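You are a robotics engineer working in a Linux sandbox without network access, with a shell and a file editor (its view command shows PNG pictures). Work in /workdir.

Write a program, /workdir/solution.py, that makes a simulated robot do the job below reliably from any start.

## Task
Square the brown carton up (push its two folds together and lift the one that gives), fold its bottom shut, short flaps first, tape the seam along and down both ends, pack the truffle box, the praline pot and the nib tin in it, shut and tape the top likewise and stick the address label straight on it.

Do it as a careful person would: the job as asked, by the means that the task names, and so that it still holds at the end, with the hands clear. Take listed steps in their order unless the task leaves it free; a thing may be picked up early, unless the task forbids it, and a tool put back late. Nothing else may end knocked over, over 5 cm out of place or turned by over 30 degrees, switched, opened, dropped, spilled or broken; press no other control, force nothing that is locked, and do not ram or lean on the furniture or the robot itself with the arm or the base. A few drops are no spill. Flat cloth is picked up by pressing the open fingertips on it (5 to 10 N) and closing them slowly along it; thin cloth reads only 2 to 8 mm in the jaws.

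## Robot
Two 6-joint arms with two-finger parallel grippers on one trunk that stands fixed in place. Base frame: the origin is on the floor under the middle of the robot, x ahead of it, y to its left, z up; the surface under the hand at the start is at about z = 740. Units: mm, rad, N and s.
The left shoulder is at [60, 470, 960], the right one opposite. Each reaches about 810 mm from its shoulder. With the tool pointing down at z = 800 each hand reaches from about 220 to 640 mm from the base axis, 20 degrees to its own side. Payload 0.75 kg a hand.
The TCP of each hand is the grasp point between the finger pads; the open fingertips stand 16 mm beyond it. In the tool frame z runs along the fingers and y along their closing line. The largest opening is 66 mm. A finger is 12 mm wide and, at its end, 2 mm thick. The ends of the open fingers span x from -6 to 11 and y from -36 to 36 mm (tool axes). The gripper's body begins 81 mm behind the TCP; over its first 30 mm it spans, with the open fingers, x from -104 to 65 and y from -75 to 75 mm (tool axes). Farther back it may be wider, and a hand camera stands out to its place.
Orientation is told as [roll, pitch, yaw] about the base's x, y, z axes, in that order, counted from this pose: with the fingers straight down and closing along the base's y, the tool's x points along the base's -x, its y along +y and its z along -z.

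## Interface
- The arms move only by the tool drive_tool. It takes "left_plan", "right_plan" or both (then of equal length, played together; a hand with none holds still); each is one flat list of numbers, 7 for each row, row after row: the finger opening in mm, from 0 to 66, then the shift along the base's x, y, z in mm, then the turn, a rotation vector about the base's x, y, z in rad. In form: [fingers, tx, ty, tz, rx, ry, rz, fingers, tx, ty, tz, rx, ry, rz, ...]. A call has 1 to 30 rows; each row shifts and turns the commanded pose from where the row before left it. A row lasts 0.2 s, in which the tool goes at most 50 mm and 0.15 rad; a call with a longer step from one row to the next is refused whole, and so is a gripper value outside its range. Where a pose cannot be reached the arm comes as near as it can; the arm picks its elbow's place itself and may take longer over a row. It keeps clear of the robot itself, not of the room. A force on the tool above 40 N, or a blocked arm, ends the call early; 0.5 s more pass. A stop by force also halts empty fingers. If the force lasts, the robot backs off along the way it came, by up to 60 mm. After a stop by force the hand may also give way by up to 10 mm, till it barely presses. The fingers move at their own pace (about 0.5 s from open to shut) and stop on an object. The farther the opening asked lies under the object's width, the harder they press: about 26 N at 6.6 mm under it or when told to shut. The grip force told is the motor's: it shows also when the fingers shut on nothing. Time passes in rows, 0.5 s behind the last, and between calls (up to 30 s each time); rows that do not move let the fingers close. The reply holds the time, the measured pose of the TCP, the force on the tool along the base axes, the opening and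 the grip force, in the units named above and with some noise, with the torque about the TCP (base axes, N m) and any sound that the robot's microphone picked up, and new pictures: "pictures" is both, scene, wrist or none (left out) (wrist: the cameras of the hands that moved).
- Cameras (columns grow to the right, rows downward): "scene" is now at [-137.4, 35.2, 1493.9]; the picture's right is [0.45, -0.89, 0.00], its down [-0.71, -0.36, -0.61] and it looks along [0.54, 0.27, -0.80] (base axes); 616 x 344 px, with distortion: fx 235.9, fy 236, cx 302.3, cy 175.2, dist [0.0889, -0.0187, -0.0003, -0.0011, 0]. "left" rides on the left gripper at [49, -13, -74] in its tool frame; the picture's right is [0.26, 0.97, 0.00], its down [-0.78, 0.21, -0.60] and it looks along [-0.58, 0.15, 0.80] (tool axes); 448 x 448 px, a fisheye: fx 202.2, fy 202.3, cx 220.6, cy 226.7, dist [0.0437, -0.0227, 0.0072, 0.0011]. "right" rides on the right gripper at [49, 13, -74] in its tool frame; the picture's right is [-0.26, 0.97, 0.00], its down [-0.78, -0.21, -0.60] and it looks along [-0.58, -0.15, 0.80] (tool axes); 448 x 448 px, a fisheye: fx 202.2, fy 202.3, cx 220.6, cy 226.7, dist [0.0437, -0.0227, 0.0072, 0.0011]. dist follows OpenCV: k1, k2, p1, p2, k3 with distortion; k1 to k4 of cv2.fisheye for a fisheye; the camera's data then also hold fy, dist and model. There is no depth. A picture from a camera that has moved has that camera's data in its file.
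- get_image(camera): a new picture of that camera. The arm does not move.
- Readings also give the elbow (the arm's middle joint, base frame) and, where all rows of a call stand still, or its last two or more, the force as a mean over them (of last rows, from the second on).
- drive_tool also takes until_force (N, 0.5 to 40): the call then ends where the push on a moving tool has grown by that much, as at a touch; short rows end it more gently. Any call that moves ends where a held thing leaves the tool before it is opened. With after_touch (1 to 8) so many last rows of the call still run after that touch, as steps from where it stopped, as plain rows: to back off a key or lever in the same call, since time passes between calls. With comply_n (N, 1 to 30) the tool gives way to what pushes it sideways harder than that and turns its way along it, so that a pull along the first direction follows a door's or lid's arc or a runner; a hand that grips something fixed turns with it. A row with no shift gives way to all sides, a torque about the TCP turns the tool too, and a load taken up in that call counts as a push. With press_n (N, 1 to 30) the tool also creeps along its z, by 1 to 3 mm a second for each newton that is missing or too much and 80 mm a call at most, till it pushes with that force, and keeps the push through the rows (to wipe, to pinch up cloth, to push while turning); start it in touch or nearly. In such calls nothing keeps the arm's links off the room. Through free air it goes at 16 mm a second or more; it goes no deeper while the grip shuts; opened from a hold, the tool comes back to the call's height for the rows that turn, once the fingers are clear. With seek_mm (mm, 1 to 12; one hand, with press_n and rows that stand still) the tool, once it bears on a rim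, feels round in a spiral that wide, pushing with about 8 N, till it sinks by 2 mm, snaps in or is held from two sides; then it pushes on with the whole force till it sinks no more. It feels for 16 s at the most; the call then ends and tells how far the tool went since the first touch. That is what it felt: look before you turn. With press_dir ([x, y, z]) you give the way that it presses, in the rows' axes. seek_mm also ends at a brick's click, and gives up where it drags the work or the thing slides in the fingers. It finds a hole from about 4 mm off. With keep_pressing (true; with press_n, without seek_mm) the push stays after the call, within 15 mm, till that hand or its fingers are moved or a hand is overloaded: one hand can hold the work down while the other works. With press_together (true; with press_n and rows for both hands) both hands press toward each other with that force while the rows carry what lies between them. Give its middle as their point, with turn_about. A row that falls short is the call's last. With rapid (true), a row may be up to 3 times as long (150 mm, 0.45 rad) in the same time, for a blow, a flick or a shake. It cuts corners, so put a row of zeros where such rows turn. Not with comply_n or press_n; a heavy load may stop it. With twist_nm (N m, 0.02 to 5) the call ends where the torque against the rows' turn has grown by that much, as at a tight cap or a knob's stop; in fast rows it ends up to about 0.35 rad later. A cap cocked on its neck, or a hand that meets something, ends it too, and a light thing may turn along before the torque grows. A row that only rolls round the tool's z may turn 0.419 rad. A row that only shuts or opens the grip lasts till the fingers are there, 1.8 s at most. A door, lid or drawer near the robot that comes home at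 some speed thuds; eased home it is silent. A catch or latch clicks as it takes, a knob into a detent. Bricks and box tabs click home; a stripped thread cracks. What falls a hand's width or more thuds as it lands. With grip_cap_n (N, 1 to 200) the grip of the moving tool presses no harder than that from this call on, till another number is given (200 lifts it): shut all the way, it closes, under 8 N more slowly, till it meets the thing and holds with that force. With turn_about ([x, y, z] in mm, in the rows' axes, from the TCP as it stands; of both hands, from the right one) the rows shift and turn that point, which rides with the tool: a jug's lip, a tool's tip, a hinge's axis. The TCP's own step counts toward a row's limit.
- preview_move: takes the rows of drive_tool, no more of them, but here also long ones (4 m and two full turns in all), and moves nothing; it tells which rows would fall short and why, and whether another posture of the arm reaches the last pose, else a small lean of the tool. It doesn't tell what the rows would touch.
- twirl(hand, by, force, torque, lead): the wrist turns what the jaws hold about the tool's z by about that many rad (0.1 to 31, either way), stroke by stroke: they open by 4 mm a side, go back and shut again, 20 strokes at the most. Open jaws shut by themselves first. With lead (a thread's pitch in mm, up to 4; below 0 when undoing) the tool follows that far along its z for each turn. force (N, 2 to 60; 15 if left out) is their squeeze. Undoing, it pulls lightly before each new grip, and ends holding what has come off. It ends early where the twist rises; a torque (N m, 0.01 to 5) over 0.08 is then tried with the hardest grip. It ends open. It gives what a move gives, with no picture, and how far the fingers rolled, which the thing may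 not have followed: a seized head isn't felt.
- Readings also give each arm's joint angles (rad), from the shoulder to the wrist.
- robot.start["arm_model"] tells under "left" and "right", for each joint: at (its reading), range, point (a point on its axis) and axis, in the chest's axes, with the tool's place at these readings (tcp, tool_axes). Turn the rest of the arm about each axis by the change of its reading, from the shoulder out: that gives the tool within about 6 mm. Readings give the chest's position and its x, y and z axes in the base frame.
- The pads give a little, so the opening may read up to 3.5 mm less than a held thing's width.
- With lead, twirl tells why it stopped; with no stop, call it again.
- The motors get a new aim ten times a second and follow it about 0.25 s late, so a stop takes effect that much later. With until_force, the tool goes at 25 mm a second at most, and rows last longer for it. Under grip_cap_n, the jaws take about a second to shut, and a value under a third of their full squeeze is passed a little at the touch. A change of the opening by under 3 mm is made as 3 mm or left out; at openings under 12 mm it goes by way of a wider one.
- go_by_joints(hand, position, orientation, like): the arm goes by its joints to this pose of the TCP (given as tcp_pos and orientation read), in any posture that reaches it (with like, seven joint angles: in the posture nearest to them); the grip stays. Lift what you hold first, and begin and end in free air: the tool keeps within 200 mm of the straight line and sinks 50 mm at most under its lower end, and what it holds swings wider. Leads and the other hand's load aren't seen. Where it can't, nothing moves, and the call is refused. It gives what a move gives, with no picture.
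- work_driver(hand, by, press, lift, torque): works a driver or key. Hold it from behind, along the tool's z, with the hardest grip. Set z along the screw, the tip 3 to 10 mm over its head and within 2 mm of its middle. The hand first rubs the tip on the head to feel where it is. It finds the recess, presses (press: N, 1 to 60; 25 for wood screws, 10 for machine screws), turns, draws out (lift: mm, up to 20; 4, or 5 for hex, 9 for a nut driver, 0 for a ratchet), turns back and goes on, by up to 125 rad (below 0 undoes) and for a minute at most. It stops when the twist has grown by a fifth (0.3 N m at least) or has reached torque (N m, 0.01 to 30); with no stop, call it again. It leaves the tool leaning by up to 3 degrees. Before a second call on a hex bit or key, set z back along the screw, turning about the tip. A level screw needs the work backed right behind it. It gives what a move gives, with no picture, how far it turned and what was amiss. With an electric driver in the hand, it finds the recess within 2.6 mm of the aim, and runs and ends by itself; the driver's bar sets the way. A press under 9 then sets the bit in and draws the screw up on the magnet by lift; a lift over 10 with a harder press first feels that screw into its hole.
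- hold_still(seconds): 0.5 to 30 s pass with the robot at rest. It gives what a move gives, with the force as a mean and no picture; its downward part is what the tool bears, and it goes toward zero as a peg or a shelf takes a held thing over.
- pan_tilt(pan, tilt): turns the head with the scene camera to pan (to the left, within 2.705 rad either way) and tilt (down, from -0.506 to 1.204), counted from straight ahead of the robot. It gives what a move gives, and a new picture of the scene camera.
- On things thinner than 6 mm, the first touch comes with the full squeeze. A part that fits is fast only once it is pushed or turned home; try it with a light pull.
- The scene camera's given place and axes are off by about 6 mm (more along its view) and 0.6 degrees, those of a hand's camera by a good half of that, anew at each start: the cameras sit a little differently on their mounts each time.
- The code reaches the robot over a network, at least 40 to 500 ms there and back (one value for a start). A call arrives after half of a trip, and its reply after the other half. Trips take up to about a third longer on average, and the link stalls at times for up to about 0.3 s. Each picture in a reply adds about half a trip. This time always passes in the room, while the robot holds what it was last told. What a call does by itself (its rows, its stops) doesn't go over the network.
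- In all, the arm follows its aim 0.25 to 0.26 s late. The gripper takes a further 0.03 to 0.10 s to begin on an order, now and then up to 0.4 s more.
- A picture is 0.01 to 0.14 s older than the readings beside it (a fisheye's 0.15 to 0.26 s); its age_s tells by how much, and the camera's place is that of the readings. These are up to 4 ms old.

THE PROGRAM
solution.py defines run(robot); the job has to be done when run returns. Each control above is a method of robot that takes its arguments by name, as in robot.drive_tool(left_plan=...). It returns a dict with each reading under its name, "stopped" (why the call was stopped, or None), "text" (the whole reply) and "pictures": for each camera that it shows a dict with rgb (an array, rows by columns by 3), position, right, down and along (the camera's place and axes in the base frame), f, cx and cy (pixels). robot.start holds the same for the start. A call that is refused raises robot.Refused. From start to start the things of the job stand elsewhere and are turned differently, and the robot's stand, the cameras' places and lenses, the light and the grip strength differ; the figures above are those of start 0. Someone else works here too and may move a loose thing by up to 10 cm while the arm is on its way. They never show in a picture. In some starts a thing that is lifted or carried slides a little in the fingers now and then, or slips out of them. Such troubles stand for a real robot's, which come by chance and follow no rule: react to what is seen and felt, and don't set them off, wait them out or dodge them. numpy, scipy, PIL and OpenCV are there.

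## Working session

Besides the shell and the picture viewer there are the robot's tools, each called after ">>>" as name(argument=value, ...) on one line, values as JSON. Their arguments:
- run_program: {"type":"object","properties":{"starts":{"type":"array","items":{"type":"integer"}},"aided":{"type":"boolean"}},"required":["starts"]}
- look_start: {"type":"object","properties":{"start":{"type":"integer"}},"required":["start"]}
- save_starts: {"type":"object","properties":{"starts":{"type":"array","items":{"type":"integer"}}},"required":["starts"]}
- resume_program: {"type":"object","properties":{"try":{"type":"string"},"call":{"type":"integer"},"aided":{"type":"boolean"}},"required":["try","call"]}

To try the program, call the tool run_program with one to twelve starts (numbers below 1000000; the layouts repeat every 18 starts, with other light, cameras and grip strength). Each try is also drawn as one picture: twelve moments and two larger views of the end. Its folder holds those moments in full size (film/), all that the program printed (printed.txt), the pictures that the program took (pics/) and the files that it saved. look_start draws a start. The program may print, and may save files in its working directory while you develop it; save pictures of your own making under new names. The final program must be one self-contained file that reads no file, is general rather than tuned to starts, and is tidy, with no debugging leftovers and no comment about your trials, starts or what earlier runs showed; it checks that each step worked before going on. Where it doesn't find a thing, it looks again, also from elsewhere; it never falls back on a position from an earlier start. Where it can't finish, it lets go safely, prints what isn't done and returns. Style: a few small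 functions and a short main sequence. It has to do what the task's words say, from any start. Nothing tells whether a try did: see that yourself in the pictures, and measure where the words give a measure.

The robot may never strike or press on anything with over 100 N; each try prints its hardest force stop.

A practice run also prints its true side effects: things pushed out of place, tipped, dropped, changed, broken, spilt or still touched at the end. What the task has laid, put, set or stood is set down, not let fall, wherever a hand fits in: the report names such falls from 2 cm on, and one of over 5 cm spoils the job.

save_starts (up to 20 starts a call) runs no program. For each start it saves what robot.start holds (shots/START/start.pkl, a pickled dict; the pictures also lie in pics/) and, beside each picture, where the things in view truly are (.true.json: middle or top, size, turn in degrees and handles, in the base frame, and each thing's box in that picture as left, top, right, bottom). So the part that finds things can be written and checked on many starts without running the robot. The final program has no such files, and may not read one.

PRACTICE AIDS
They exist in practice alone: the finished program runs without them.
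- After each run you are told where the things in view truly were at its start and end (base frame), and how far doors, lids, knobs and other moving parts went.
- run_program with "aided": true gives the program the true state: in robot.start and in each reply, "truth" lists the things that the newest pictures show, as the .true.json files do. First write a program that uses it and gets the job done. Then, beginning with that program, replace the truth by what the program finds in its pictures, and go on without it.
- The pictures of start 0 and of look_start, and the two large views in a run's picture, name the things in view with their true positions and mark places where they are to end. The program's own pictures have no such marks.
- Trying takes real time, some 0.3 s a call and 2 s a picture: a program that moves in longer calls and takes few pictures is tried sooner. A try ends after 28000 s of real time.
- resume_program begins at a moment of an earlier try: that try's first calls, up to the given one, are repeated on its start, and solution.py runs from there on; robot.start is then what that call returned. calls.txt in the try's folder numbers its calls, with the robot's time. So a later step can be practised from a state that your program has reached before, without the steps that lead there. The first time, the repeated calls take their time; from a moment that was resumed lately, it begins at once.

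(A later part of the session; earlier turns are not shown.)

```bash
cd /workdir && wc -l fin/* dev/*.py && cat fin/9_main.py
```

```text
   162 fin/1_kin.py
   172 fin/2_shapes.py
   159 fin/3_vision.py
   219 fin/4_motion.py
   157 fin/5_setup.py
   269 fin/6_close.py
    82 fin/7_pack.py
    63 fin/8_label.py
    12 fin/9_main.py
    27 dev/box1.py
    11 dev/build.py
    34 dev/cam.py
    21 dev/dry.py
    57 dev/dry2.py
    22 dev/e1.py
    35 dev/e10.py
     7 dev/e11.py
    13 dev/e12.py
    12 dev/e13.py
    12 dev/e14.py
    17 dev/e15.py
     7 dev/e16.py
    16 dev/e17.py
    19 dev/e18.py
    14 dev/e19.py
    40 dev/e2.py
    21 dev/e20.py
     4 dev/e21.py
     6 dev/e22.py
     3 dev/e23.py
    32 dev/e24.py
    29 dev/e25.py
    28 dev/e26.py
     2 dev/e27.py
    21 dev/e28.py
     6 dev/e29.py
    37 dev/e3.py
     2 dev/e30.py
     2 dev/e31.py
     6 dev/e32.py
     6 dev/e33.py
     2 dev/e34.py
    27 dev/e35.py
    35 dev/e4.py
    12 dev/e5.py
    22 dev/e6.py
    43 dev/e7.py
     5 dev/e8.py
    45 dev/e9.py
     3 dev/ed.py
    33 dev/fit0.py
    38 dev/fit1.py
    30 dev/flip1.py
    43 dev/fold1.py
    33 dev/gun1.py
   108 dev/harness.py
    23 dev/label1.py
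    21 dev/layouts.py
    79 dev/lib0.py
   182 dev/lib1.py
    11 dev/mont.py
    28 dev/open1.py
    55 dev/pack1.py
    10 dev/plot.py
    61 dev/pnp0.py
    37 dev/servo0.py
    25 dev/servo1.py
    20 dev/show.py
     8 dev/smoke.py
    16 dev/stand1.py
    12 dev/stubs.py
    28 dev/tape1.py
    39 dev/tape2.py
    42 dev/tape3.py
    20 dev/tc.py
    41 dev/top1.py
    29 dev/tumble1.py
    53 dev/v.py
     9 dev/zl.py
  3192 total
# ---------------------------------------------------------------- the job

STEPS = [("finding the things", survey), ("calibrating the arms", calibrate), ("squaring the carton up", square_up),
         ("standing it bottom up", stand_on_end), ("folding the bottom", fold_bottom), ("taping the bottom", tape_seam),
         ("turning it over", turn_over), ("packing the truffle box", pack_next), ("packing the praline pot", pack_next),
         ("packing the nib tin", pack_next), ("folding the top", fold_top), ("taping the top", tape_seam), ("sticking the label on", stick_label)]


def run(robot):
    cell = Cell(robot)
    for number, (name, step) in enumerate(STEPS):
        step(cell)
```

```bash
cd /workdir && cat fin/1_kin.py fin/2_shapes.py
```

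```text
"""Sets up, packs, tapes and labels a shipping carton with two arms. Units: mm, N; angles as noted."""
from collections import namedtuple
from copy import copy
from functools import cache

import cv2
import numpy as np
from scipy.ndimage import map_coordinates
from scipy.spatial.transform import Rotation

X, Y, Z = np.eye(3)
FLAT = X + Y
TABLE = 740.0
HANDS = {"left": -1, "right": 1}
rad, norm = np.radians, np.linalg.norm


class Trouble(Exception):
    """A step did not come out as it should."""


def require(condition, complaint):
    if not condition:
        raise Trouble(complaint)


# ---------------------------------------------------------------- geometry

def vec(*values):
    return np.array(values, float)


def unit(v):
    return v / norm(v, axis=-1, keepdims=True)


def grid(*axes):
    return np.stack(np.meshgrid(*axes, indexing="ij"), -1).reshape(-1, len(axes)).astype(float)


def turn(rotvec):
    return cv2.Rodrigues(np.array(rotvec, float))[0]


def rotvec(R):
    return Rotation.from_matrix(R).as_rotvec()


def wrap(angle, period=2 * np.pi):
    return (angle + period / 2) % period - period / 2


def level(azimuth):
    return vec(np.cos(rad(azimuth)), np.sin(rad(azimuth)), 0)


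def heading(v):
    return np.degrees(np.arctan2(v[1], v[0]))


def yawed(azimuth):
    return turn(Z * rad(azimuth))


def frame(z, y):
    return np.c_[np.cross(y, z), y, z]


DOWN = frame(-Z, Y)


def lean(azimuth, tilt, roll=0):
    """Fingers down, tipped towards an azimuth (degrees); at roll 0 they close along a level line."""
    return yawed(azimuth) @ turn(-Y * rad(tilt)) @ DOWN @ yawed(roll)


# ---------------------------------------------------------------- arm model

UPPER_ARM, BEND, FOREARM, HAND = 305.9, 0.1961, 300.0, 200.0
LOWEST = vec(-3.054, -1.815, 0.25, -3.054, -1.832, -3.054)
HIGHEST = vec(3.054, 1.2217, 2.9, 3.054, 2.199, 3.054)


def shoulder(hand):
    return vec(60, -470 * HANDS[hand], 960)


def chain(hand, q):
    """Points on the six joint axes and the TCP, the axes, and the tool's orientation."""
    side = HANDS[hand]
    waist = turn(Z * side * q[0])
    forearm = waist @ turn(Y * (q[1] + q[2]))
    rolled = forearm @ turn(Z * side * q[3])
    R = rolled @ turn(Y * q[4]) @ turn(Z * side * q[5])
    base = shoulder(hand)
    elbow = base + waist @ turn(Y * (q[1] + BEND))[:, 2] * UPPER_ARM
    wrist = elbow + forearm[:, 2] * FOREARM
    axes = [Z * side, waist[:, 1], waist[:, 1], forearm[:, 2] * side, rolled[:, 1], R[:, 2] * side]
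    return np.array([base, base, elbow, elbow, wrist, wrist, wrist + R[:, 2] * HAND]), np.array(axes), R


def forward(hand, q):
    points, _, R = chain(hand, q)
    return points[-1], R


def inverse(hand, p, R, near=None):
    """Joint angles for a pose: the wrist posture nearest to `near`, else the one bent forwards."""
    side, reach = HANDS[hand], p - R[:, 2] * HAND - shoulder(hand)
    waist, d = np.arctan2(reach[1], reach[0]), np.clip(norm(reach), 20, UPPER_ARM + FOREARM - 0.01)
    lift = np.arccos(reach[2] / norm(reach)) - np.arccos((UPPER_ARM ** 2 + d * d - FOREARM ** 2) / (2 * UPPER_ARM * d)) - BEND
    elbow = np.pi - np.arccos((UPPER_ARM ** 2 + FOREARM ** 2 - d * d) / (2 * UPPER_ARM * FOREARM)) + BEND
    M = (turn(Z * waist) @ turn(Y * (lift + elbow))).T @ R
    q = vec(side * waist, lift, elbow, side * np.arctan2(M[1, 2], M[0, 2]), np.arccos(np.clip(M[2, 2], -1, 1)),
            side * np.arctan2(M[2, 1], -M[2, 0]))
    if near is None:
        return q
    flipped = q * vec(1, 1, 1, 1, -1, 1) + vec(0, 0, 0, np.pi, 0, np.pi)
    return min((near + wrap(option - near) for option in (q, flipped)), key=lambda option: abs(option - near).sum())


def margin(q):
    return np.minimum(q - LOWEST, HIGHEST - q).min()


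def torques(hand, q, force, point):
    """Joint torques (N m) of a force at a point given in the tool's axes."""
    points, axes, R = chain(hand, q)
    return (np.cross(axes, points[-1] + R @ point - points[:-1]) @ force) / 1000


def sag(q):
    """How far each joint's reading comes to rest from its command under the arm's own weight."""
    upper, fore = np.sin(q[1] + BEND), np.sin(q[1] + q[2])
    hand = np.sin(q[4]) * np.cos(q[3]) * np.cos(q[1] + q[2]) + np.cos(q[4]) * fore
    return vec(0, upper + 17.5 * fore + 1.2 * hand, 10.2 * fore + 10 * hand, -9 * np.sin(q[4]) * np.sin(q[3]) * fore, 0, 0) / 1000


# A calibration holds the camera's turn and shift on its mount, the joints' offsets, and the shoulder's shift and tilt.
CAMERA_SPREAD = vec(*[0.008] * 3, *[4] * 3, *[0] * 11)
ARM_SPREAD = vec(*[0.005] * 3, *[2.5] * 3, 0.02, 0.01, 0.01, 0.05, 0.05, 0.05, 5, 5, 3, 0.005, 0.005)


def true_pose(hand, q, calibration):
    (p, R), tilt = forward(hand, q + calibration[6:12]), turn([*calibration[15:], 0])
    return shoulder(hand) + calibration[12:15] + tilt @ (p - shoulder(hand)), tilt @ R


def joints_for(hand, p, R, calibration, near=None):
    tilt, offsets = turn([*calibration[15:], 0]), calibration[6:12]
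    p = shoulder(hand) + (p - shoulder(hand) - calibration[12:15]) @ tilt
    return inverse(hand, p, tilt.T @ R, None if near is None else near + offsets) - offsets


def tool_pose(reply, hand):
    return vec(*reply[hand + "_tcp_pos"]), Rotation.from_euler("xyz", reply[hand + "_orientation"]).as_matrix() @ DOWN


def joint_reading(reply, hand):
    return inverse(hand, *tool_pose(reply, hand), np.delete(vec(*reply[hand + "_joint angles"]), 2))


# ---------------------------------------------------------------- the things, as sets of convex solids

CORNERS = grid((-1, 1), (-1, 1), (-1, 1))
WALLS = ("left", "right", "near", "far")
LOWER, UPPER = -1, 1


def block(middle, *halves):
    return middle + CORNERS @ np.array(halves, float)


def ring(middle, radius):
    return middle + np.array([level(azimuth) for azimuth in range(0, 360, 15)]) * radius


def drum(middle, radius, half_height):
    return np.vstack([ring(middle + Z * z, radius) for z in (-half_height, half_height)])


OUTWARDS = np.vstack([ring(0 * Z, 1), Z])


class Thing:
    """A rigid thing at `place` (x, y, yaw). It is found by its patches of colour, then by the outline of its parts."""

    def __init__(self, name, colour, patches, yaws, parts, other_parts=()):
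        self.name, self.colour, self.patches, self.yaws = name, colour, patches, yaws
        self.parts, self.bulk = parts, [*parts, *other_parts]
        self.size, self.round = self.bulk[-1].max(0), len(yaws) == 1
        self.place, self.spread = np.zeros(3), vec(15, 15, 0 if self.round else 10)

    def at(self, points):
        return points @ yawed(self.place[2]).T + vec(*self.place[:2], TABLE)

    def solids(self):
        return [self.at(part) for part in self.parts]


def distance(thing, points):
    """How near any of the points comes to a thing, from the side or from above."""
    reach = (points - vec(*thing.place[:2], TABLE)) @ yawed(thing.place[2]) @ OUTWARDS.T
    return min((reach - (part @ OUTWARDS.T).max(0)).max(1).min() for part in thing.bulk)


def truffle_box():
    patches = {"red": grid(range(-60, 61, 15), (-18, 0, 18), (10, 34))}
    return Thing("truffle box", "red", patches, range(-90, 90, 15), [block(Z * 17, X * 65, Y * 22.5, Z * 17)])


def praline_pot():
    patches = {"gold": ring(Z * 67, 17), "amber": ring(Z * 25, 17)}
    return Thing("praline pot", "gold", patches, [0], [drum(Z * 63, 24.8, 4)], [drum(Z * 33.5, 27, 33.5)])


def nib_tin():
    patches = {"teal": np.vstack([ring(Z * z, 27)[8:17] for z in (6, 30, 54)])}
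    return Thing("nib tin", None, patches, [0], [np.vstack([ring(0 * Z, 26), drum(Z * 66.5, 27, 5.5)])])


def address_label():
    border = np.vstack([grid(range(-20, 81, 20), (-49, 49), [75]), grid([72], range(-40, 41, 20), [75])])
    patches = {"white": grid(range(-45, 46, 15), (-31, 31), [75]), "dark": border}
    sheet, feeder = block(Z * 75, X * 57, Y * 38, Z * 0.2), block(vec(27, 0, 37), X * 60, Y * 60, Z * 37)
    return Thing("address label", "white", patches, range(-60, 61, 10), [sheet], [feeder])


GUN_ROLL, GUN_ROLLER, GUN_GRIP = vec(35, 7.5, 29), vec(141.5, -51, 29), vec(-41, -17, 25)


def tape_gun():
    patches = {"red": np.vstack([grid(range(-145, -30, 10), [-17], [40]), ring(GUN_ROLL + Z * 27, 22)[::2]]),
               "orange": ring(GUN_ROLL + Z * 24, 47)}
    parts = [drum(GUN_ROLL, 55, 24), block(vec(-90, -17, 29), X * 63.5, Y * 11, Z * 16)]
    return Thing("tape gun", "amber", patches, range(-60, 61, 6), parts, [block(vec(110, -30, 29), X * 45, Y * 35, Z * 29)])


class Carton:
    """`place` is x, y, yaw and the corners' angle. While it lies, its near wall is the roof and its lower end faces the robot."""
    name, colour, yaws = "carton", "card", range(50, 141, 5)

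    def __init__(self):
        self.place, self.spread, self.standing = vec(0, 0, 0, 2), vec(15, 15, 5, 0), False
        self.flaps = {(wall, end): np.zeros(1) for wall in WALLS for end in (LOWER, UPPER)}

    @property
    def pose(self):
        x, y, yaw, corner = self.place
        along = level(yaw)
        if not self.standing:
            return vec(x, y, TABLE + 4 + 75 * np.sin(rad(corner))), np.c_[along, Z, np.cross(along, Z)]
        return vec(x, y, TABLE + (50 if self.flaps["far", LOWER] > 45 else 124)), yawed(yaw)

    @property
    def rim(self):
        """The height above which a hand passes over the open flaps."""
        return self.pose[0][2] + 148

    @property
    def bulk(self):
        height = self.top()[2] - TABLE + 74 * (self.flaps["far", UPPER][0] < 70)
        return [block(Z * height / 2, X * 114, Y * 79, Z * height / 2)]

    def top(self, along=0, far=0, up=0):
        """A point counted from the middle of the shut top; the seam runs towards the left wall."""
        p, R = self.pose
        return p + R @ vec(along, -far, 50 + up)

    def fold(self, walls, angle):
        for wall in walls:
            self.flaps[wall, UPPER][0] = angle

    def wall(self, name):
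        """Middle, outward normal, direction of the flaps' creases and half length."""
        p, R = self.pose
        across = R @ level(180 - self.place[3])
        sign = 1 if name in ("left", "near") else -1
        if name in HANDS:
            out = np.cross(across, R[:, 2]) * sign
            return p + R[:, 0] * 110 * sign + out * 2, out, across, 75
        return p + (across * 75 + R[:, 1] * 2) * sign, R[:, 1] * sign, R[:, 0], 110

    def flap(self, name, angle, end=UPPER):
        """A flap's pivot, and its direction and outward normal when it is folded by `angle` degrees."""
        middle, out, _, _ = self.wall(name)
        axis, cos, sin = self.pose[1][:, 2] * end, np.cos(rad(angle)), np.sin(rad(angle))
        return middle + axis * (44 if name in HANDS else 48), axis * cos - out * sin, axis * sin + out * cos

    def solids(self):
        solids = []
        for name in WALLS:
            middle, out, crease, half = self.wall(name)
            solids.append(block(middle, crease * (half + 1), out * 1.5, np.cross(out, crease) * 47.5))
            for end in (LOWER, UPPER):
                pivot, span, normal = self.flap(name, self.flaps[name, end][0], end)
                solids.append(block(pivot + span * 38, crease * (half - 2.4), span * 38, normal * 1.5))
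        return solids

    @property
    def patches(self):
        points = np.vstack([solid[[0, 3, 4, 7]] * 0.9 + solid.mean(0) * 0.1 for solid in self.solids()])
        return {"card": (points - vec(*self.place[:2], TABLE)) @ yawed(self.place[2])}


class Held:
    """A thing in a hand. In the thing's axes the TCP is at `grip` and the tool's axes are R; `slip` is what has changed since."""

    def __init__(self, arm, thing, grip, R, opening):
        self.arm, self.thing, self.grip, self.R, self.opening = arm, thing, grip, R, opening
        self.colour, self.parts = thing.colour, thing.parts
        self.slip, self.spread, self.slack = np.zeros(6), vec(0.015, 0.08, 0.06, 5, 1, 4), vec(0.07, 0.07, 0.07, 6, 6, 4)

    def in_tool(self, points):
        return (points - self.grip - self.slip[3:]) @ turn(-self.slip[:3]) @ self.R

    def at(self, points):
        return self.arm.pose.p + self.in_tool(points) @ self.arm.pose.R.T

    def solids(self):
        return [self.at(part) for part in self.parts]

    def aim(self, point, spot, R):
        """The hand's pose that brings a point of the thing to a spot, with the thing's axes at R."""
        R = R @ turn(-self.slip[:3]) @ self.R
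        return Aim(spot - R @ self.in_tool(point), R)

    def over(self, place, height=0):
        return self.aim(0 * Z, vec(*place[:2], TABLE + height), yawed(place[2]))

    def ease(self, place, things=(), heights=(0,)):
        return min(self.arm.ease(self.over(place, height)._replace(opening=self.opening), things) for height in heights)
```

```bash
cd /workdir && cat fin/3_vision.py fin/4_motion.py
```

```text
# ---------------------------------------------------------------- vision

class View:
    """A picture whose camera is placed by the current calibration."""

    def __init__(self, name, picture, reply, calibration):
        self.name, self.picture, self.calibration, self.maps = name, picture, calibration, {}
        self.mount = vec(*picture["position"]), np.c_[picture["right"], picture["down"], picture["along"]]
        if name != "scene":
            p, R = tool_pose(reply, name)
            self.q, self.mount = joint_reading(reply, name), ((self.mount[0] - p) @ R, R.T @ self.mount[1])
        self.rgb = cv2.GaussianBlur(picture["rgb"].astype(np.float32) + 2, (0, 0), 0.6)
        self.rgb /= self.table_colour()

    @property
    def pose(self):
        p, R = self.mount[0] + self.mount[1] @ self.calibration[3:6], self.mount[1] @ turn(self.calibration[:3])
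        if self.name == "scene":
            return p, R
        tcp, tool = true_pose(self.name, self.q, self.calibration)
        return tcp + tool @ p, tool @ R

    def project(self, points):
        c, (p, R) = self.picture, self.pose
        local, k = (points - p) @ R, c["dist"]
        r = norm(local[..., :2], axis=-1, keepdims=True) + 1e-9
        angle = np.arctan2(r, local[..., 2:])
        if c["model"] == "fisheye":
            t = np.minimum(angle, 1.7)
            xy = local[..., :2] / r * t * np.polyval([*k[::-1], 1], t * t)
        else:
            t = np.tan(np.minimum(angle, 1.1))
            xy = local[..., :2] / r * t
            xy = xy * (np.polyval([k[4], k[1], k[0], 1], t * t) + 2 * xy @ [[k[3]], [k[2]]]) + t * t * [k[3], k[2]]
        return xy * [c["f"], c["fy"]] + [c["cx"], c["cy"]]

    def table_colour(self):
        rgb = sample(self.rgb, self.project(grid(range(280, 760, 12), range(-600, 420, 12), [TABLE])))
        rgb = rgb[(rgb.min(1) > 60) & (rgb.min(1) > 0.72 * rgb.max(1))]
        return np.median(rgb, 0) if len(rgb) > 30 else vec(140, 145, 148)

    def likeness(self, colour):
        """How much each pixel looks like a material, from 0 to 1."""
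        if colour not in self.maps:
            red, green, blue = np.moveaxis(self.rgb, -1, 0)
            warm, ruddy, lit = np.log(red / blue), np.log(red / green), (green - 0.2) / 0.1
            tests = {"card": [(warm - 0.24) / 0.48, (0.7 - ruddy) / 0.3, lit], "red": [(ruddy - 0.5) / 0.9, (red - 0.3) / 0.2],
                     "amber": [(warm - 0.5) / 0.9, (red - 0.4) / 0.2], "gold": [(warm - 0.62) / 0.2, (0.36 - ruddy) / 0.1, lit],
                     "orange": [(warm - 0.7) / 0.2, (0.7 - ruddy) / 0.2, (ruddy - 0.27) / 0.1], "hub": [(ruddy - 0.7) / 0.5],
                     "teal": [(-ruddy - 0.14) / 0.15, (green / blue - 0.85) / 0.1, lit], "dark": [(0.6 - green) / 0.3],
                     "white": [(green - 0.9) / 1.0, (0.3 - warm) / 0.2]}[colour]
            self.maps[colour] = np.clip(0.5 + np.min(tests, 0), 0, 1)
        return self.maps[colour]


def sample(image, pixels):
    flat = pixels.reshape(-1, 2)[:, ::-1].T
    layers = [map_coordinates(layer, flat, order=1, cval=1e-3) for layer in np.moveaxis(np.atleast_3d(image), -1, 0)]
    return np.stack(layers, -1).reshape(pixels.shape[:-1] + image.shape[2:])


def outline(view, solids):
    """Points on the solids' common outline, as (corner, corner, share) rows, and their outward normals in the picture."""
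    eye, corners, first = view.pose[0], np.vstack(solids), 0
    cover, marks = np.zeros(np.multiply(view.rgb.shape[:2], 2), np.uint8), []
    for solid in solids:
        look = unit(solid.mean(0) - eye)
        side = unit(np.cross(look, vec(0.6, 0.8, 0.01)))
        local = (solid - eye) @ frame(look, side)
        ring = first + cv2.convexHull(np.float32(local[:, :2] / np.maximum(local[:, 2:], 1)), returnPoints=False)[:, 0]
        rim = np.array([(a, b, share) for a, b in zip(ring, np.roll(ring, -1))
                        for count in [1 + int(norm(corners[a] - corners[b]) / 7)] for share in np.arange(count + 1) / (count + 1)])
        cv2.fillPoly(cover, [np.int32(view.project(between(corners, rim)) * 32)], 1, shift=4)
        marks.append(rim[rim[:, 2] > 0])
        first += len(solid)
    marks = np.vstack(marks)
    pixels = view.project(between(corners, marks))
    along = unit(view.project(between(corners, marks + [0, 0, 0.01])) - pixels + 1e-9)
    normals = along[:, ::-1] * [1, -1]
    free = sample(cover, (pixels + normals * 1.2) * 2) + sample(cover, (pixels + normals * 4) * 2) == 0
    return marks[free], normals[free]


def between(corners, marks):
    share = marks[:, 2:]
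    return corners[marks[:, 0].astype(int)] * (1 - share) + corners[marks[:, 1].astype(int)] * share


def match(view, thing, reach):
    """Pairs outline points with the nearest edge of the thing's colour (if it has none, with the sharpest edge)."""
    solids = thing.solids()
    marks, normals = outline(view, solids)
    pixels, steps = view.project(between(np.vstack(solids), marks)), np.arange(-reach - 3, reach + 3.1, 0.5)
    probes = pixels[:, None] + normals[:, None] * steps[:, None]
    rgb = sample(view.rgb, probes)
    clear = np.minimum(rgb[:, 13:, 1], rgb[:, :-13].max(2)) > (0.45 if thing.colour not in ("white", "hub") else 0.05)
    if thing.colour:
        like = sample(view.likeness(thing.colour), probes)
        inner, outer = like[:, 6:-7], like[:, 7:-6]
        edge = clear & (inner >= 0.5) & (outer < 0.5) & (like[:, 3:-10] > 0.6) & (like[:, 10:-3] < 0.4)
        offsets = steps[6:-7] + 0.5 * (inner - 0.5) / np.maximum(inner - outer, 1e-6)
        merit = np.where(edge, 99 - abs(offsets), 0)
    else:
        jump = abs(np.log(rgb[:, 4:-9] / rgb[:, 9:-4])).max(2)
        merit, offsets = np.where(clear & (jump > 0.05), jump, 0), steps[6:-7] + 0.25 + 0 * jump
    best = np.arange(len(marks)), merit.argmax(1)
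    found = merit[best] > 0
    visible = clear[:, clear.shape[1] // 2].sum()
    return marks[found], (pixels + normals * offsets[best][:, None])[found], normals[found], visible


def search(view, thing, xs, ys, yaws):
    """Puts the thing where its patches of colour fit best, and returns how well they do."""
    spots, best = grid(xs, ys, [TABLE]), 0
    patches = thing.patches
    for yaw in yaws:
        score = np.mean([sample(view.likeness(colour), view.project(spots[:, None] + points @ yawed(yaw).T)).mean(1)
                         for colour, points in patches.items()], 0)
        if score.max() > best:
            best, thing.place[:3] = score.max(), (*spots[score.argmax(), :2], yaw)
    return best


def adjust(views, thing, unknowns, reaches):
    """Fits (array, prior value, prior spread) unknowns in place so that the outline meets the pictures' edges.

    Returns for each view the share of the visible outline that does."""
    slots = [(array, i, prior[i], spread[i]) for array, prior, spread in unknowns for i in np.flatnonzero(spread)]

    def misfit():
        corners = np.vstack(thing.solids())
        return np.concatenate([((view.project(between(corners, marks)) - pixels) * normals).sum(1)
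                               for view, (marks, pixels, normals, _) in zip(views, matches)])

    for reach in reaches:
        matches = [match(view, thing, reach) for view in views]
        errors, slopes = misfit(), []
        for array, i, _, spread in slots:
            array[i] += spread / 1000
            slopes.append((misfit() - errors) * 1000)
            array[i] -= spread / 1000
        slopes, drift = np.array(slopes), vec(*[(array[i] - prior) / spread for array, i, prior, spread in slots])
        step = 0 * drift
        for _ in range(5):
            weighted = slopes * (1 / reach / (1 + ((errors + step @ slopes) / (reach / 4)) ** 2))
            step = -np.linalg.solve(weighted @ slopes.T + np.eye(len(slots)), weighted @ errors + drift)
        for (array, i, _, spread), change in zip(slots, step):
            array[i] += change * spread
    parts = np.split(misfit(), np.cumsum([len(found[0]) for found in matches]))
    return vec(*[(abs(part) < 0.75 * reach).sum() / max(found[3], 8) for part, found in zip(parts, matches)])


def fit(view, thing, flaps=()):
    """Fits a thing's place, and the angles of the named upper flaps."""
    angles = [thing.flaps[name, UPPER] for name in flaps]
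    unknowns = [(thing.place, thing.place.copy(), thing.spread)] + [(angle, angle.copy(), [15]) for angle in angles]
    return adjust([view], thing, unknowns, (8 if view.name == "scene" else 12, 5, 3, 2, 2))[0]


# ---------------------------------------------------------------- moving the arms

STIFFNESS, FRICTION = vec(43, 265, 227, 12, 37, 10), vec(1.5, 13, 5, 3, 3, 3) / 1000
NO_PUSH = np.zeros(3)
Aim = namedtuple("Aim", "p R opening push", defaults=(None, None))


def tips(point, R, opening=None, push=None):
    return Aim(point - 16 * R[:, 2], R, opening, push)


@cache
def hand_shape(hand, opening):
    """Points all over the fingers, the rail, the cameras and the wrist."""
    half = (66 if opening is None else opening) / 2
    fingers = [grid((2 - wide, 2 + wide), (-half - thick, -half, half, half + thick), [z])
               for z, wide, thick in ((16, 6, 2), (1, 12, 8), (-14, 19, 15), (-45, 30, 28))]
    camera = grid((36, 62), (-14, 14), (-60, -86)) + Y * 13 * HANDS[hand]
    return np.vstack([*fingers, camera, grid((-25, 25), (-75, -38, 0, 38, 75), (-72, -100)),
                      grid((-45, -75, -104), (-22, 22), (-100, -130)), grid((-25, 25), (-30, 30), (-140, -200))])


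class Arm:
    """Commands a soft arm so that it truly gets to its aim, and pushes there as asked."""

    def __init__(self, cell, hand):
        self.cell, self.hand, self.calibration = cell, hand, cell.calibrations[hand]
        self.opening, self.push, self.push_point, self.holding = 66, NO_PUSH, np.zeros(3), None
        self.aim, self.drag, self.command = self.q, np.zeros(6), forward(hand, self.q - sag(self.q))
        self.bias, self.error = np.zeros(6), np.zeros(6)

    @property
    def q(self):
        return joint_reading(self.cell.reply, self.hand)

    @property
    def width(self):
        return self.cell.reply[self.hand + "_width"]

    @property
    def pose(self):
        return Aim(*true_pose(self.hand, self.q, self.calibration))

    @property
    def goal(self):
        return Aim(*true_pose(self.hand, self.aim, self.calibration))

    def points(self, aim):
        return aim.p + hand_shape(self.hand, aim.opening) @ aim.R.T

    def ease(self, aim, things=()):
        """The room (mm, or hundredths of a radian) that a pose leaves to the things, the robot and the joints' ends."""
        q, wrist = joints_for(self.hand, aim.p, aim.R, self.calibration), aim.p - aim.R[:, 2] * HAND
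        span, points = norm(wrist - shoulder(self.hand)), self.points(aim)
        return min(100 * margin(q), 100 * q[4] - 20, 600 - span, span - 170, max(wrist[0] - 205, wrist[2] - 865),
                   *[distance(thing, points) for thing in things])

    def row(self, q, opening, push, bias):
        self.drag = np.clip(self.drag + (q - self.aim) / 0.003, -1, 1)
        self.aim, self.opening, self.push, self.bias = q, opening, push, bias
        p, R = forward(self.hand, q - sag(q) + FRICTION * self.drag + torques(self.hand, q, push, self.push_point) / STIFFNESS)
        shift, spin = p - bias[:3] - self.command[0], rotvec(turn(-bias[3:]) @ R @ self.command[1].T)
        excess = max(1, norm(shift) / 49.5, norm(spin) / 0.149)
        self.command = self.command[0] + shift / excess, turn(spin / excess) @ self.command[1]
        return [float(value) for value in (opening, *shift / excess, *spin / excess)]

    def move(self, way, **options):
        self.cell.move({self: way}, **options)

    def shift(self, offset, opening=None, push=None, **options):
        self.move(Aim(self.goal.p + offset, self.goal.R, opening, push), **options)

    def bear_down(self, force):
        self.move(self.pose._replace(push=-Z * force), trim=0)

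    def grip(self, opening, hold=3, **options):
        self.shift(0 * Z, opening, hold=hold, trim=0, **options)

    def travel(self, aim, floor=950, trim=0.6):
        """Goes by the joints, with the shoulder raised so that the hand and its load pass above `floor`."""
        shape, swing = hand_shape(self.hand, 66), 0.13
        if self.holding:
            shape, swing = np.vstack([shape, self.holding.in_tool(np.vstack(self.holding.thing.bulk))]), 0.08

        def raised(q):
            p, R = true_pose(self.hand, q, self.calibration)
            low = p[2] + (shape @ R[2]).min()
            return q if low > floor - 3 or q[1] < -1 else raised(q - np.eye(6)[1] * (floor - low) / 800)

        end = joints_for(self.hand, aim.p, aim.R, self.calibration)
        way = np.array([self.aim, *map(raised, np.linspace(self.aim, end, 2 + int(abs(end - self.aim).max() / 0.15))), end])
        spots = np.array([forward(self.hand, q)[0] for q in way])
        rows = np.r_[0, np.cumsum(np.maximum(norm(np.diff(way, axis=0), axis=1) / swing, norm(np.diff(spots, axis=0), axis=1) / 30))]
        track = np.array([np.interp(np.linspace(0, rows[-1], 2 + int(rows[-1])), rows, joint) for joint in way.T]).T
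        opening = self.opening if aim.opening is None else aim.opening
        self.cell.play({self: [(q, opening, self.push) for q in track[1:]]}, hold=1, trim=trim)

    def park(self, floor=950):
        self.travel(Aim(vec(320, -430 * HANDS[self.hand], 1060), lean(0, 15)), floor, trim=0)


class Cell:
    """The robot, and what it knows of the things on its table."""

    def __init__(self, robot):
        self.robot, self.reply = robot, robot.start
        self.calibrations = {camera: np.zeros(17) for camera in (*HANDS, "scene")}
        self.left, self.right = self.arms = [Arm(self, hand) for hand in HANDS]
        self.carton, self.gun, self.label = Carton(), tape_gun(), address_label()
        self.goods = [truffle_box(), praline_pot(), nib_tin()]

    @property
    def others(self):
        return [*self.goods, self.gun, self.label]

    def both(self, left_way, right_way, **options):
        self.move({self.left: left_way, self.right: right_way}, **options)

    def move(self, ways, step=15, swing=0.11, hold=2, trim=0.8, **options):
        """Takes arms through their aims in straight lines, by `step` mm or `swing` rad a row."""
        tracks = {arm: [(arm.aim, arm.opening, arm.push)] for arm in ways}
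        for aims in zip(*[way if isinstance(way, list) else [way] for way in ways.values()]):
            starts = [true_pose(arm.hand, track[-1][0], arm.calibration) for arm, track in tracks.items()]
            legs = [(aim.p - p, rotvec(aim.R @ R.T)) for aim, (p, R) in zip(aims, starts)]
            whirl = max(abs(joints_for(arm.hand, aim.p, aim.R, arm.calibration, track[-1][0]) - track[-1][0]).max()
                        for (arm, track), aim in zip(tracks.items(), aims))
            count = 1 + int(max(whirl / 0.12, *[max(norm(shift) / step, norm(spin) / swing) for shift, spin in legs]))
            for (arm, track), aim, (p, R), (shift, spin) in zip(tracks.items(), aims, starts, legs):
                _, opening, push = track[-1]
                for share in np.arange(1, count + 1) / count:
                    q = joints_for(arm.hand, p + shift * share, turn(spin * share) @ R, arm.calibration, track[-1][0])
                    track.append((q, opening if aim.opening is None else aim.opening,
                                  push if aim.push is None else push + (aim.push - push) * share))
        self.play({arm: track[1:] for arm, track in tracks.items()}, hold, trim, **options)

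    def play(self, tracks, hold, trim, **options):
        """Sends the rows. In free air, `trim` is the share of the remaining error that the next move makes up for."""
        for arm, track in tracks.items():
            require(min(margin(q) for q, *_ in track) > 0, f"the {arm.hand} arm cannot reach its aim")
            biases = np.linspace(arm.bias, arm.bias + arm.error, len(track) + 1)[1:]
            track[:] = [(*state, bias) for state, bias in zip(track, biases)]
            track += track[-1:] * hold
        done = 0
        while done < len(track):
            plans = {arm.hand + "_plan": sum((arm.row(*state) for state in tracks[arm][done:done + 30]), []) for arm in tracks}
            self.reply = self.robot.drive_tool(**plans, **options)
            if not self.reply["stopped"] and "out of reach" not in self.reply["text"]:
                done += 30
                continue
            for arm in tracks:
                arm.aim, arm.command = arm.q, tool_pose(self.reply, arm.hand)
            let_go = "left the tool" in self.reply["text"] and not any(arm.holding for arm in tracks)
            require(let_go, f"a move was stopped ({self.reply['stopped']})")
            done += np.argmin([norm(q - arm.aim) for q, *_ in track[done:done + 30]])
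        for arm in tracks:
            arm.error = trim * np.r_[arm.pose.p - arm.goal.p, 0.75 * rotvec(arm.pose.R @ arm.goal.R.T)]

    def wait(self, seconds):
        self.reply = self.robot.hold_still(seconds=seconds)

    def look(self, camera):
        return View(camera, self.robot.get_image(camera=camera)["pictures"][camera], self.reply, self.calibrations[camera])

    def find(self, thing, view):
        """Looks for a thing all over the table."""
        score = search(view, thing, range(240, 740, 8), range(-620, 440, 8), thing.yaws)
        require(score > 0.2 and fit(view, thing) > 0.3, f"the {thing.name} is not to be seen")

    def track(self, thing, camera="scene", flaps=()):
        """Measures a thing again, even if it has been shoved aside, and returns how far it has gone."""
        before = thing.place.copy()
        view = self.look(camera)
        if fit(view, thing, flaps) < 0.6:
            view = view if camera == "scene" else self.look("scene")
            xs, ys = before[:2, None] + np.arange(-130, 131, 5)
            search(view, thing, xs, ys, before[2] + np.arange(-40, 41, 5) * (thing.spread[2] > 0))
            require(fit(view, thing, flaps) > 0.5, f"the {thing.name} is not as it should be")
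        return norm((thing.place - before)[:3])


# ---------------------------------------------------------------- picking up and setting down

def pick_up(cell, thing, choose, floor, squeeze):
    """Takes a thing by the grasp that `choose` finds, and follows it if it is moved while the hand is on its way."""
    for _ in range(4):
        held = choose()
        arm = held.arm
        arm.travel(held.over(thing.place, 75)._replace(opening=held.opening), floor)
        if cell.track(thing, arm.hand) < 10:
            break
    else:
        raise Trouble(f"the {thing.name} does not stay in its place")
    arm.move(held.over(thing.place, 30))
    arm.move(held.over(thing.place), step=5)
    arm.grip(0, hold=7, grip_cap_n=squeeze)
    require(arm.width > 15, f"the {thing.name} is not between the fingers")
    arm.holding = held
    return held


def check_hold(cell, held):
    """Sees how a thing sits in the hand."""
    share, = adjust([cell.look(held.arm.hand)], held, [(held.slip, np.zeros(6), held.spread)], (30, 15, 6, 3, 3))
    require(held.arm.width > 15 and share > 0.4, f"the {held.thing.name} is not in the hand as it should be")
    held.slip *= (abs(held.slip) > held.slack).any()


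def set_down(cell, held, place, floor, hover=80, height=1):
    arm = held.arm
    arm.travel(held.over(place, hover), floor)
    check_hold(cell, held)
    for above in (*range(hover - 50, 30, -50), 22, 7):
        arm.move(held.over(place, height + above), step=10 if above > 10 else 5)
    arm.move(held.over(place, height)._replace(push=NO_PUSH), step=3, trim=0)
    arm.holding, held.thing.place[:] = None, place
    arm.grip(held.opening, grip_cap_n=200)
    arm.shift(Z * hover, step=12)
```

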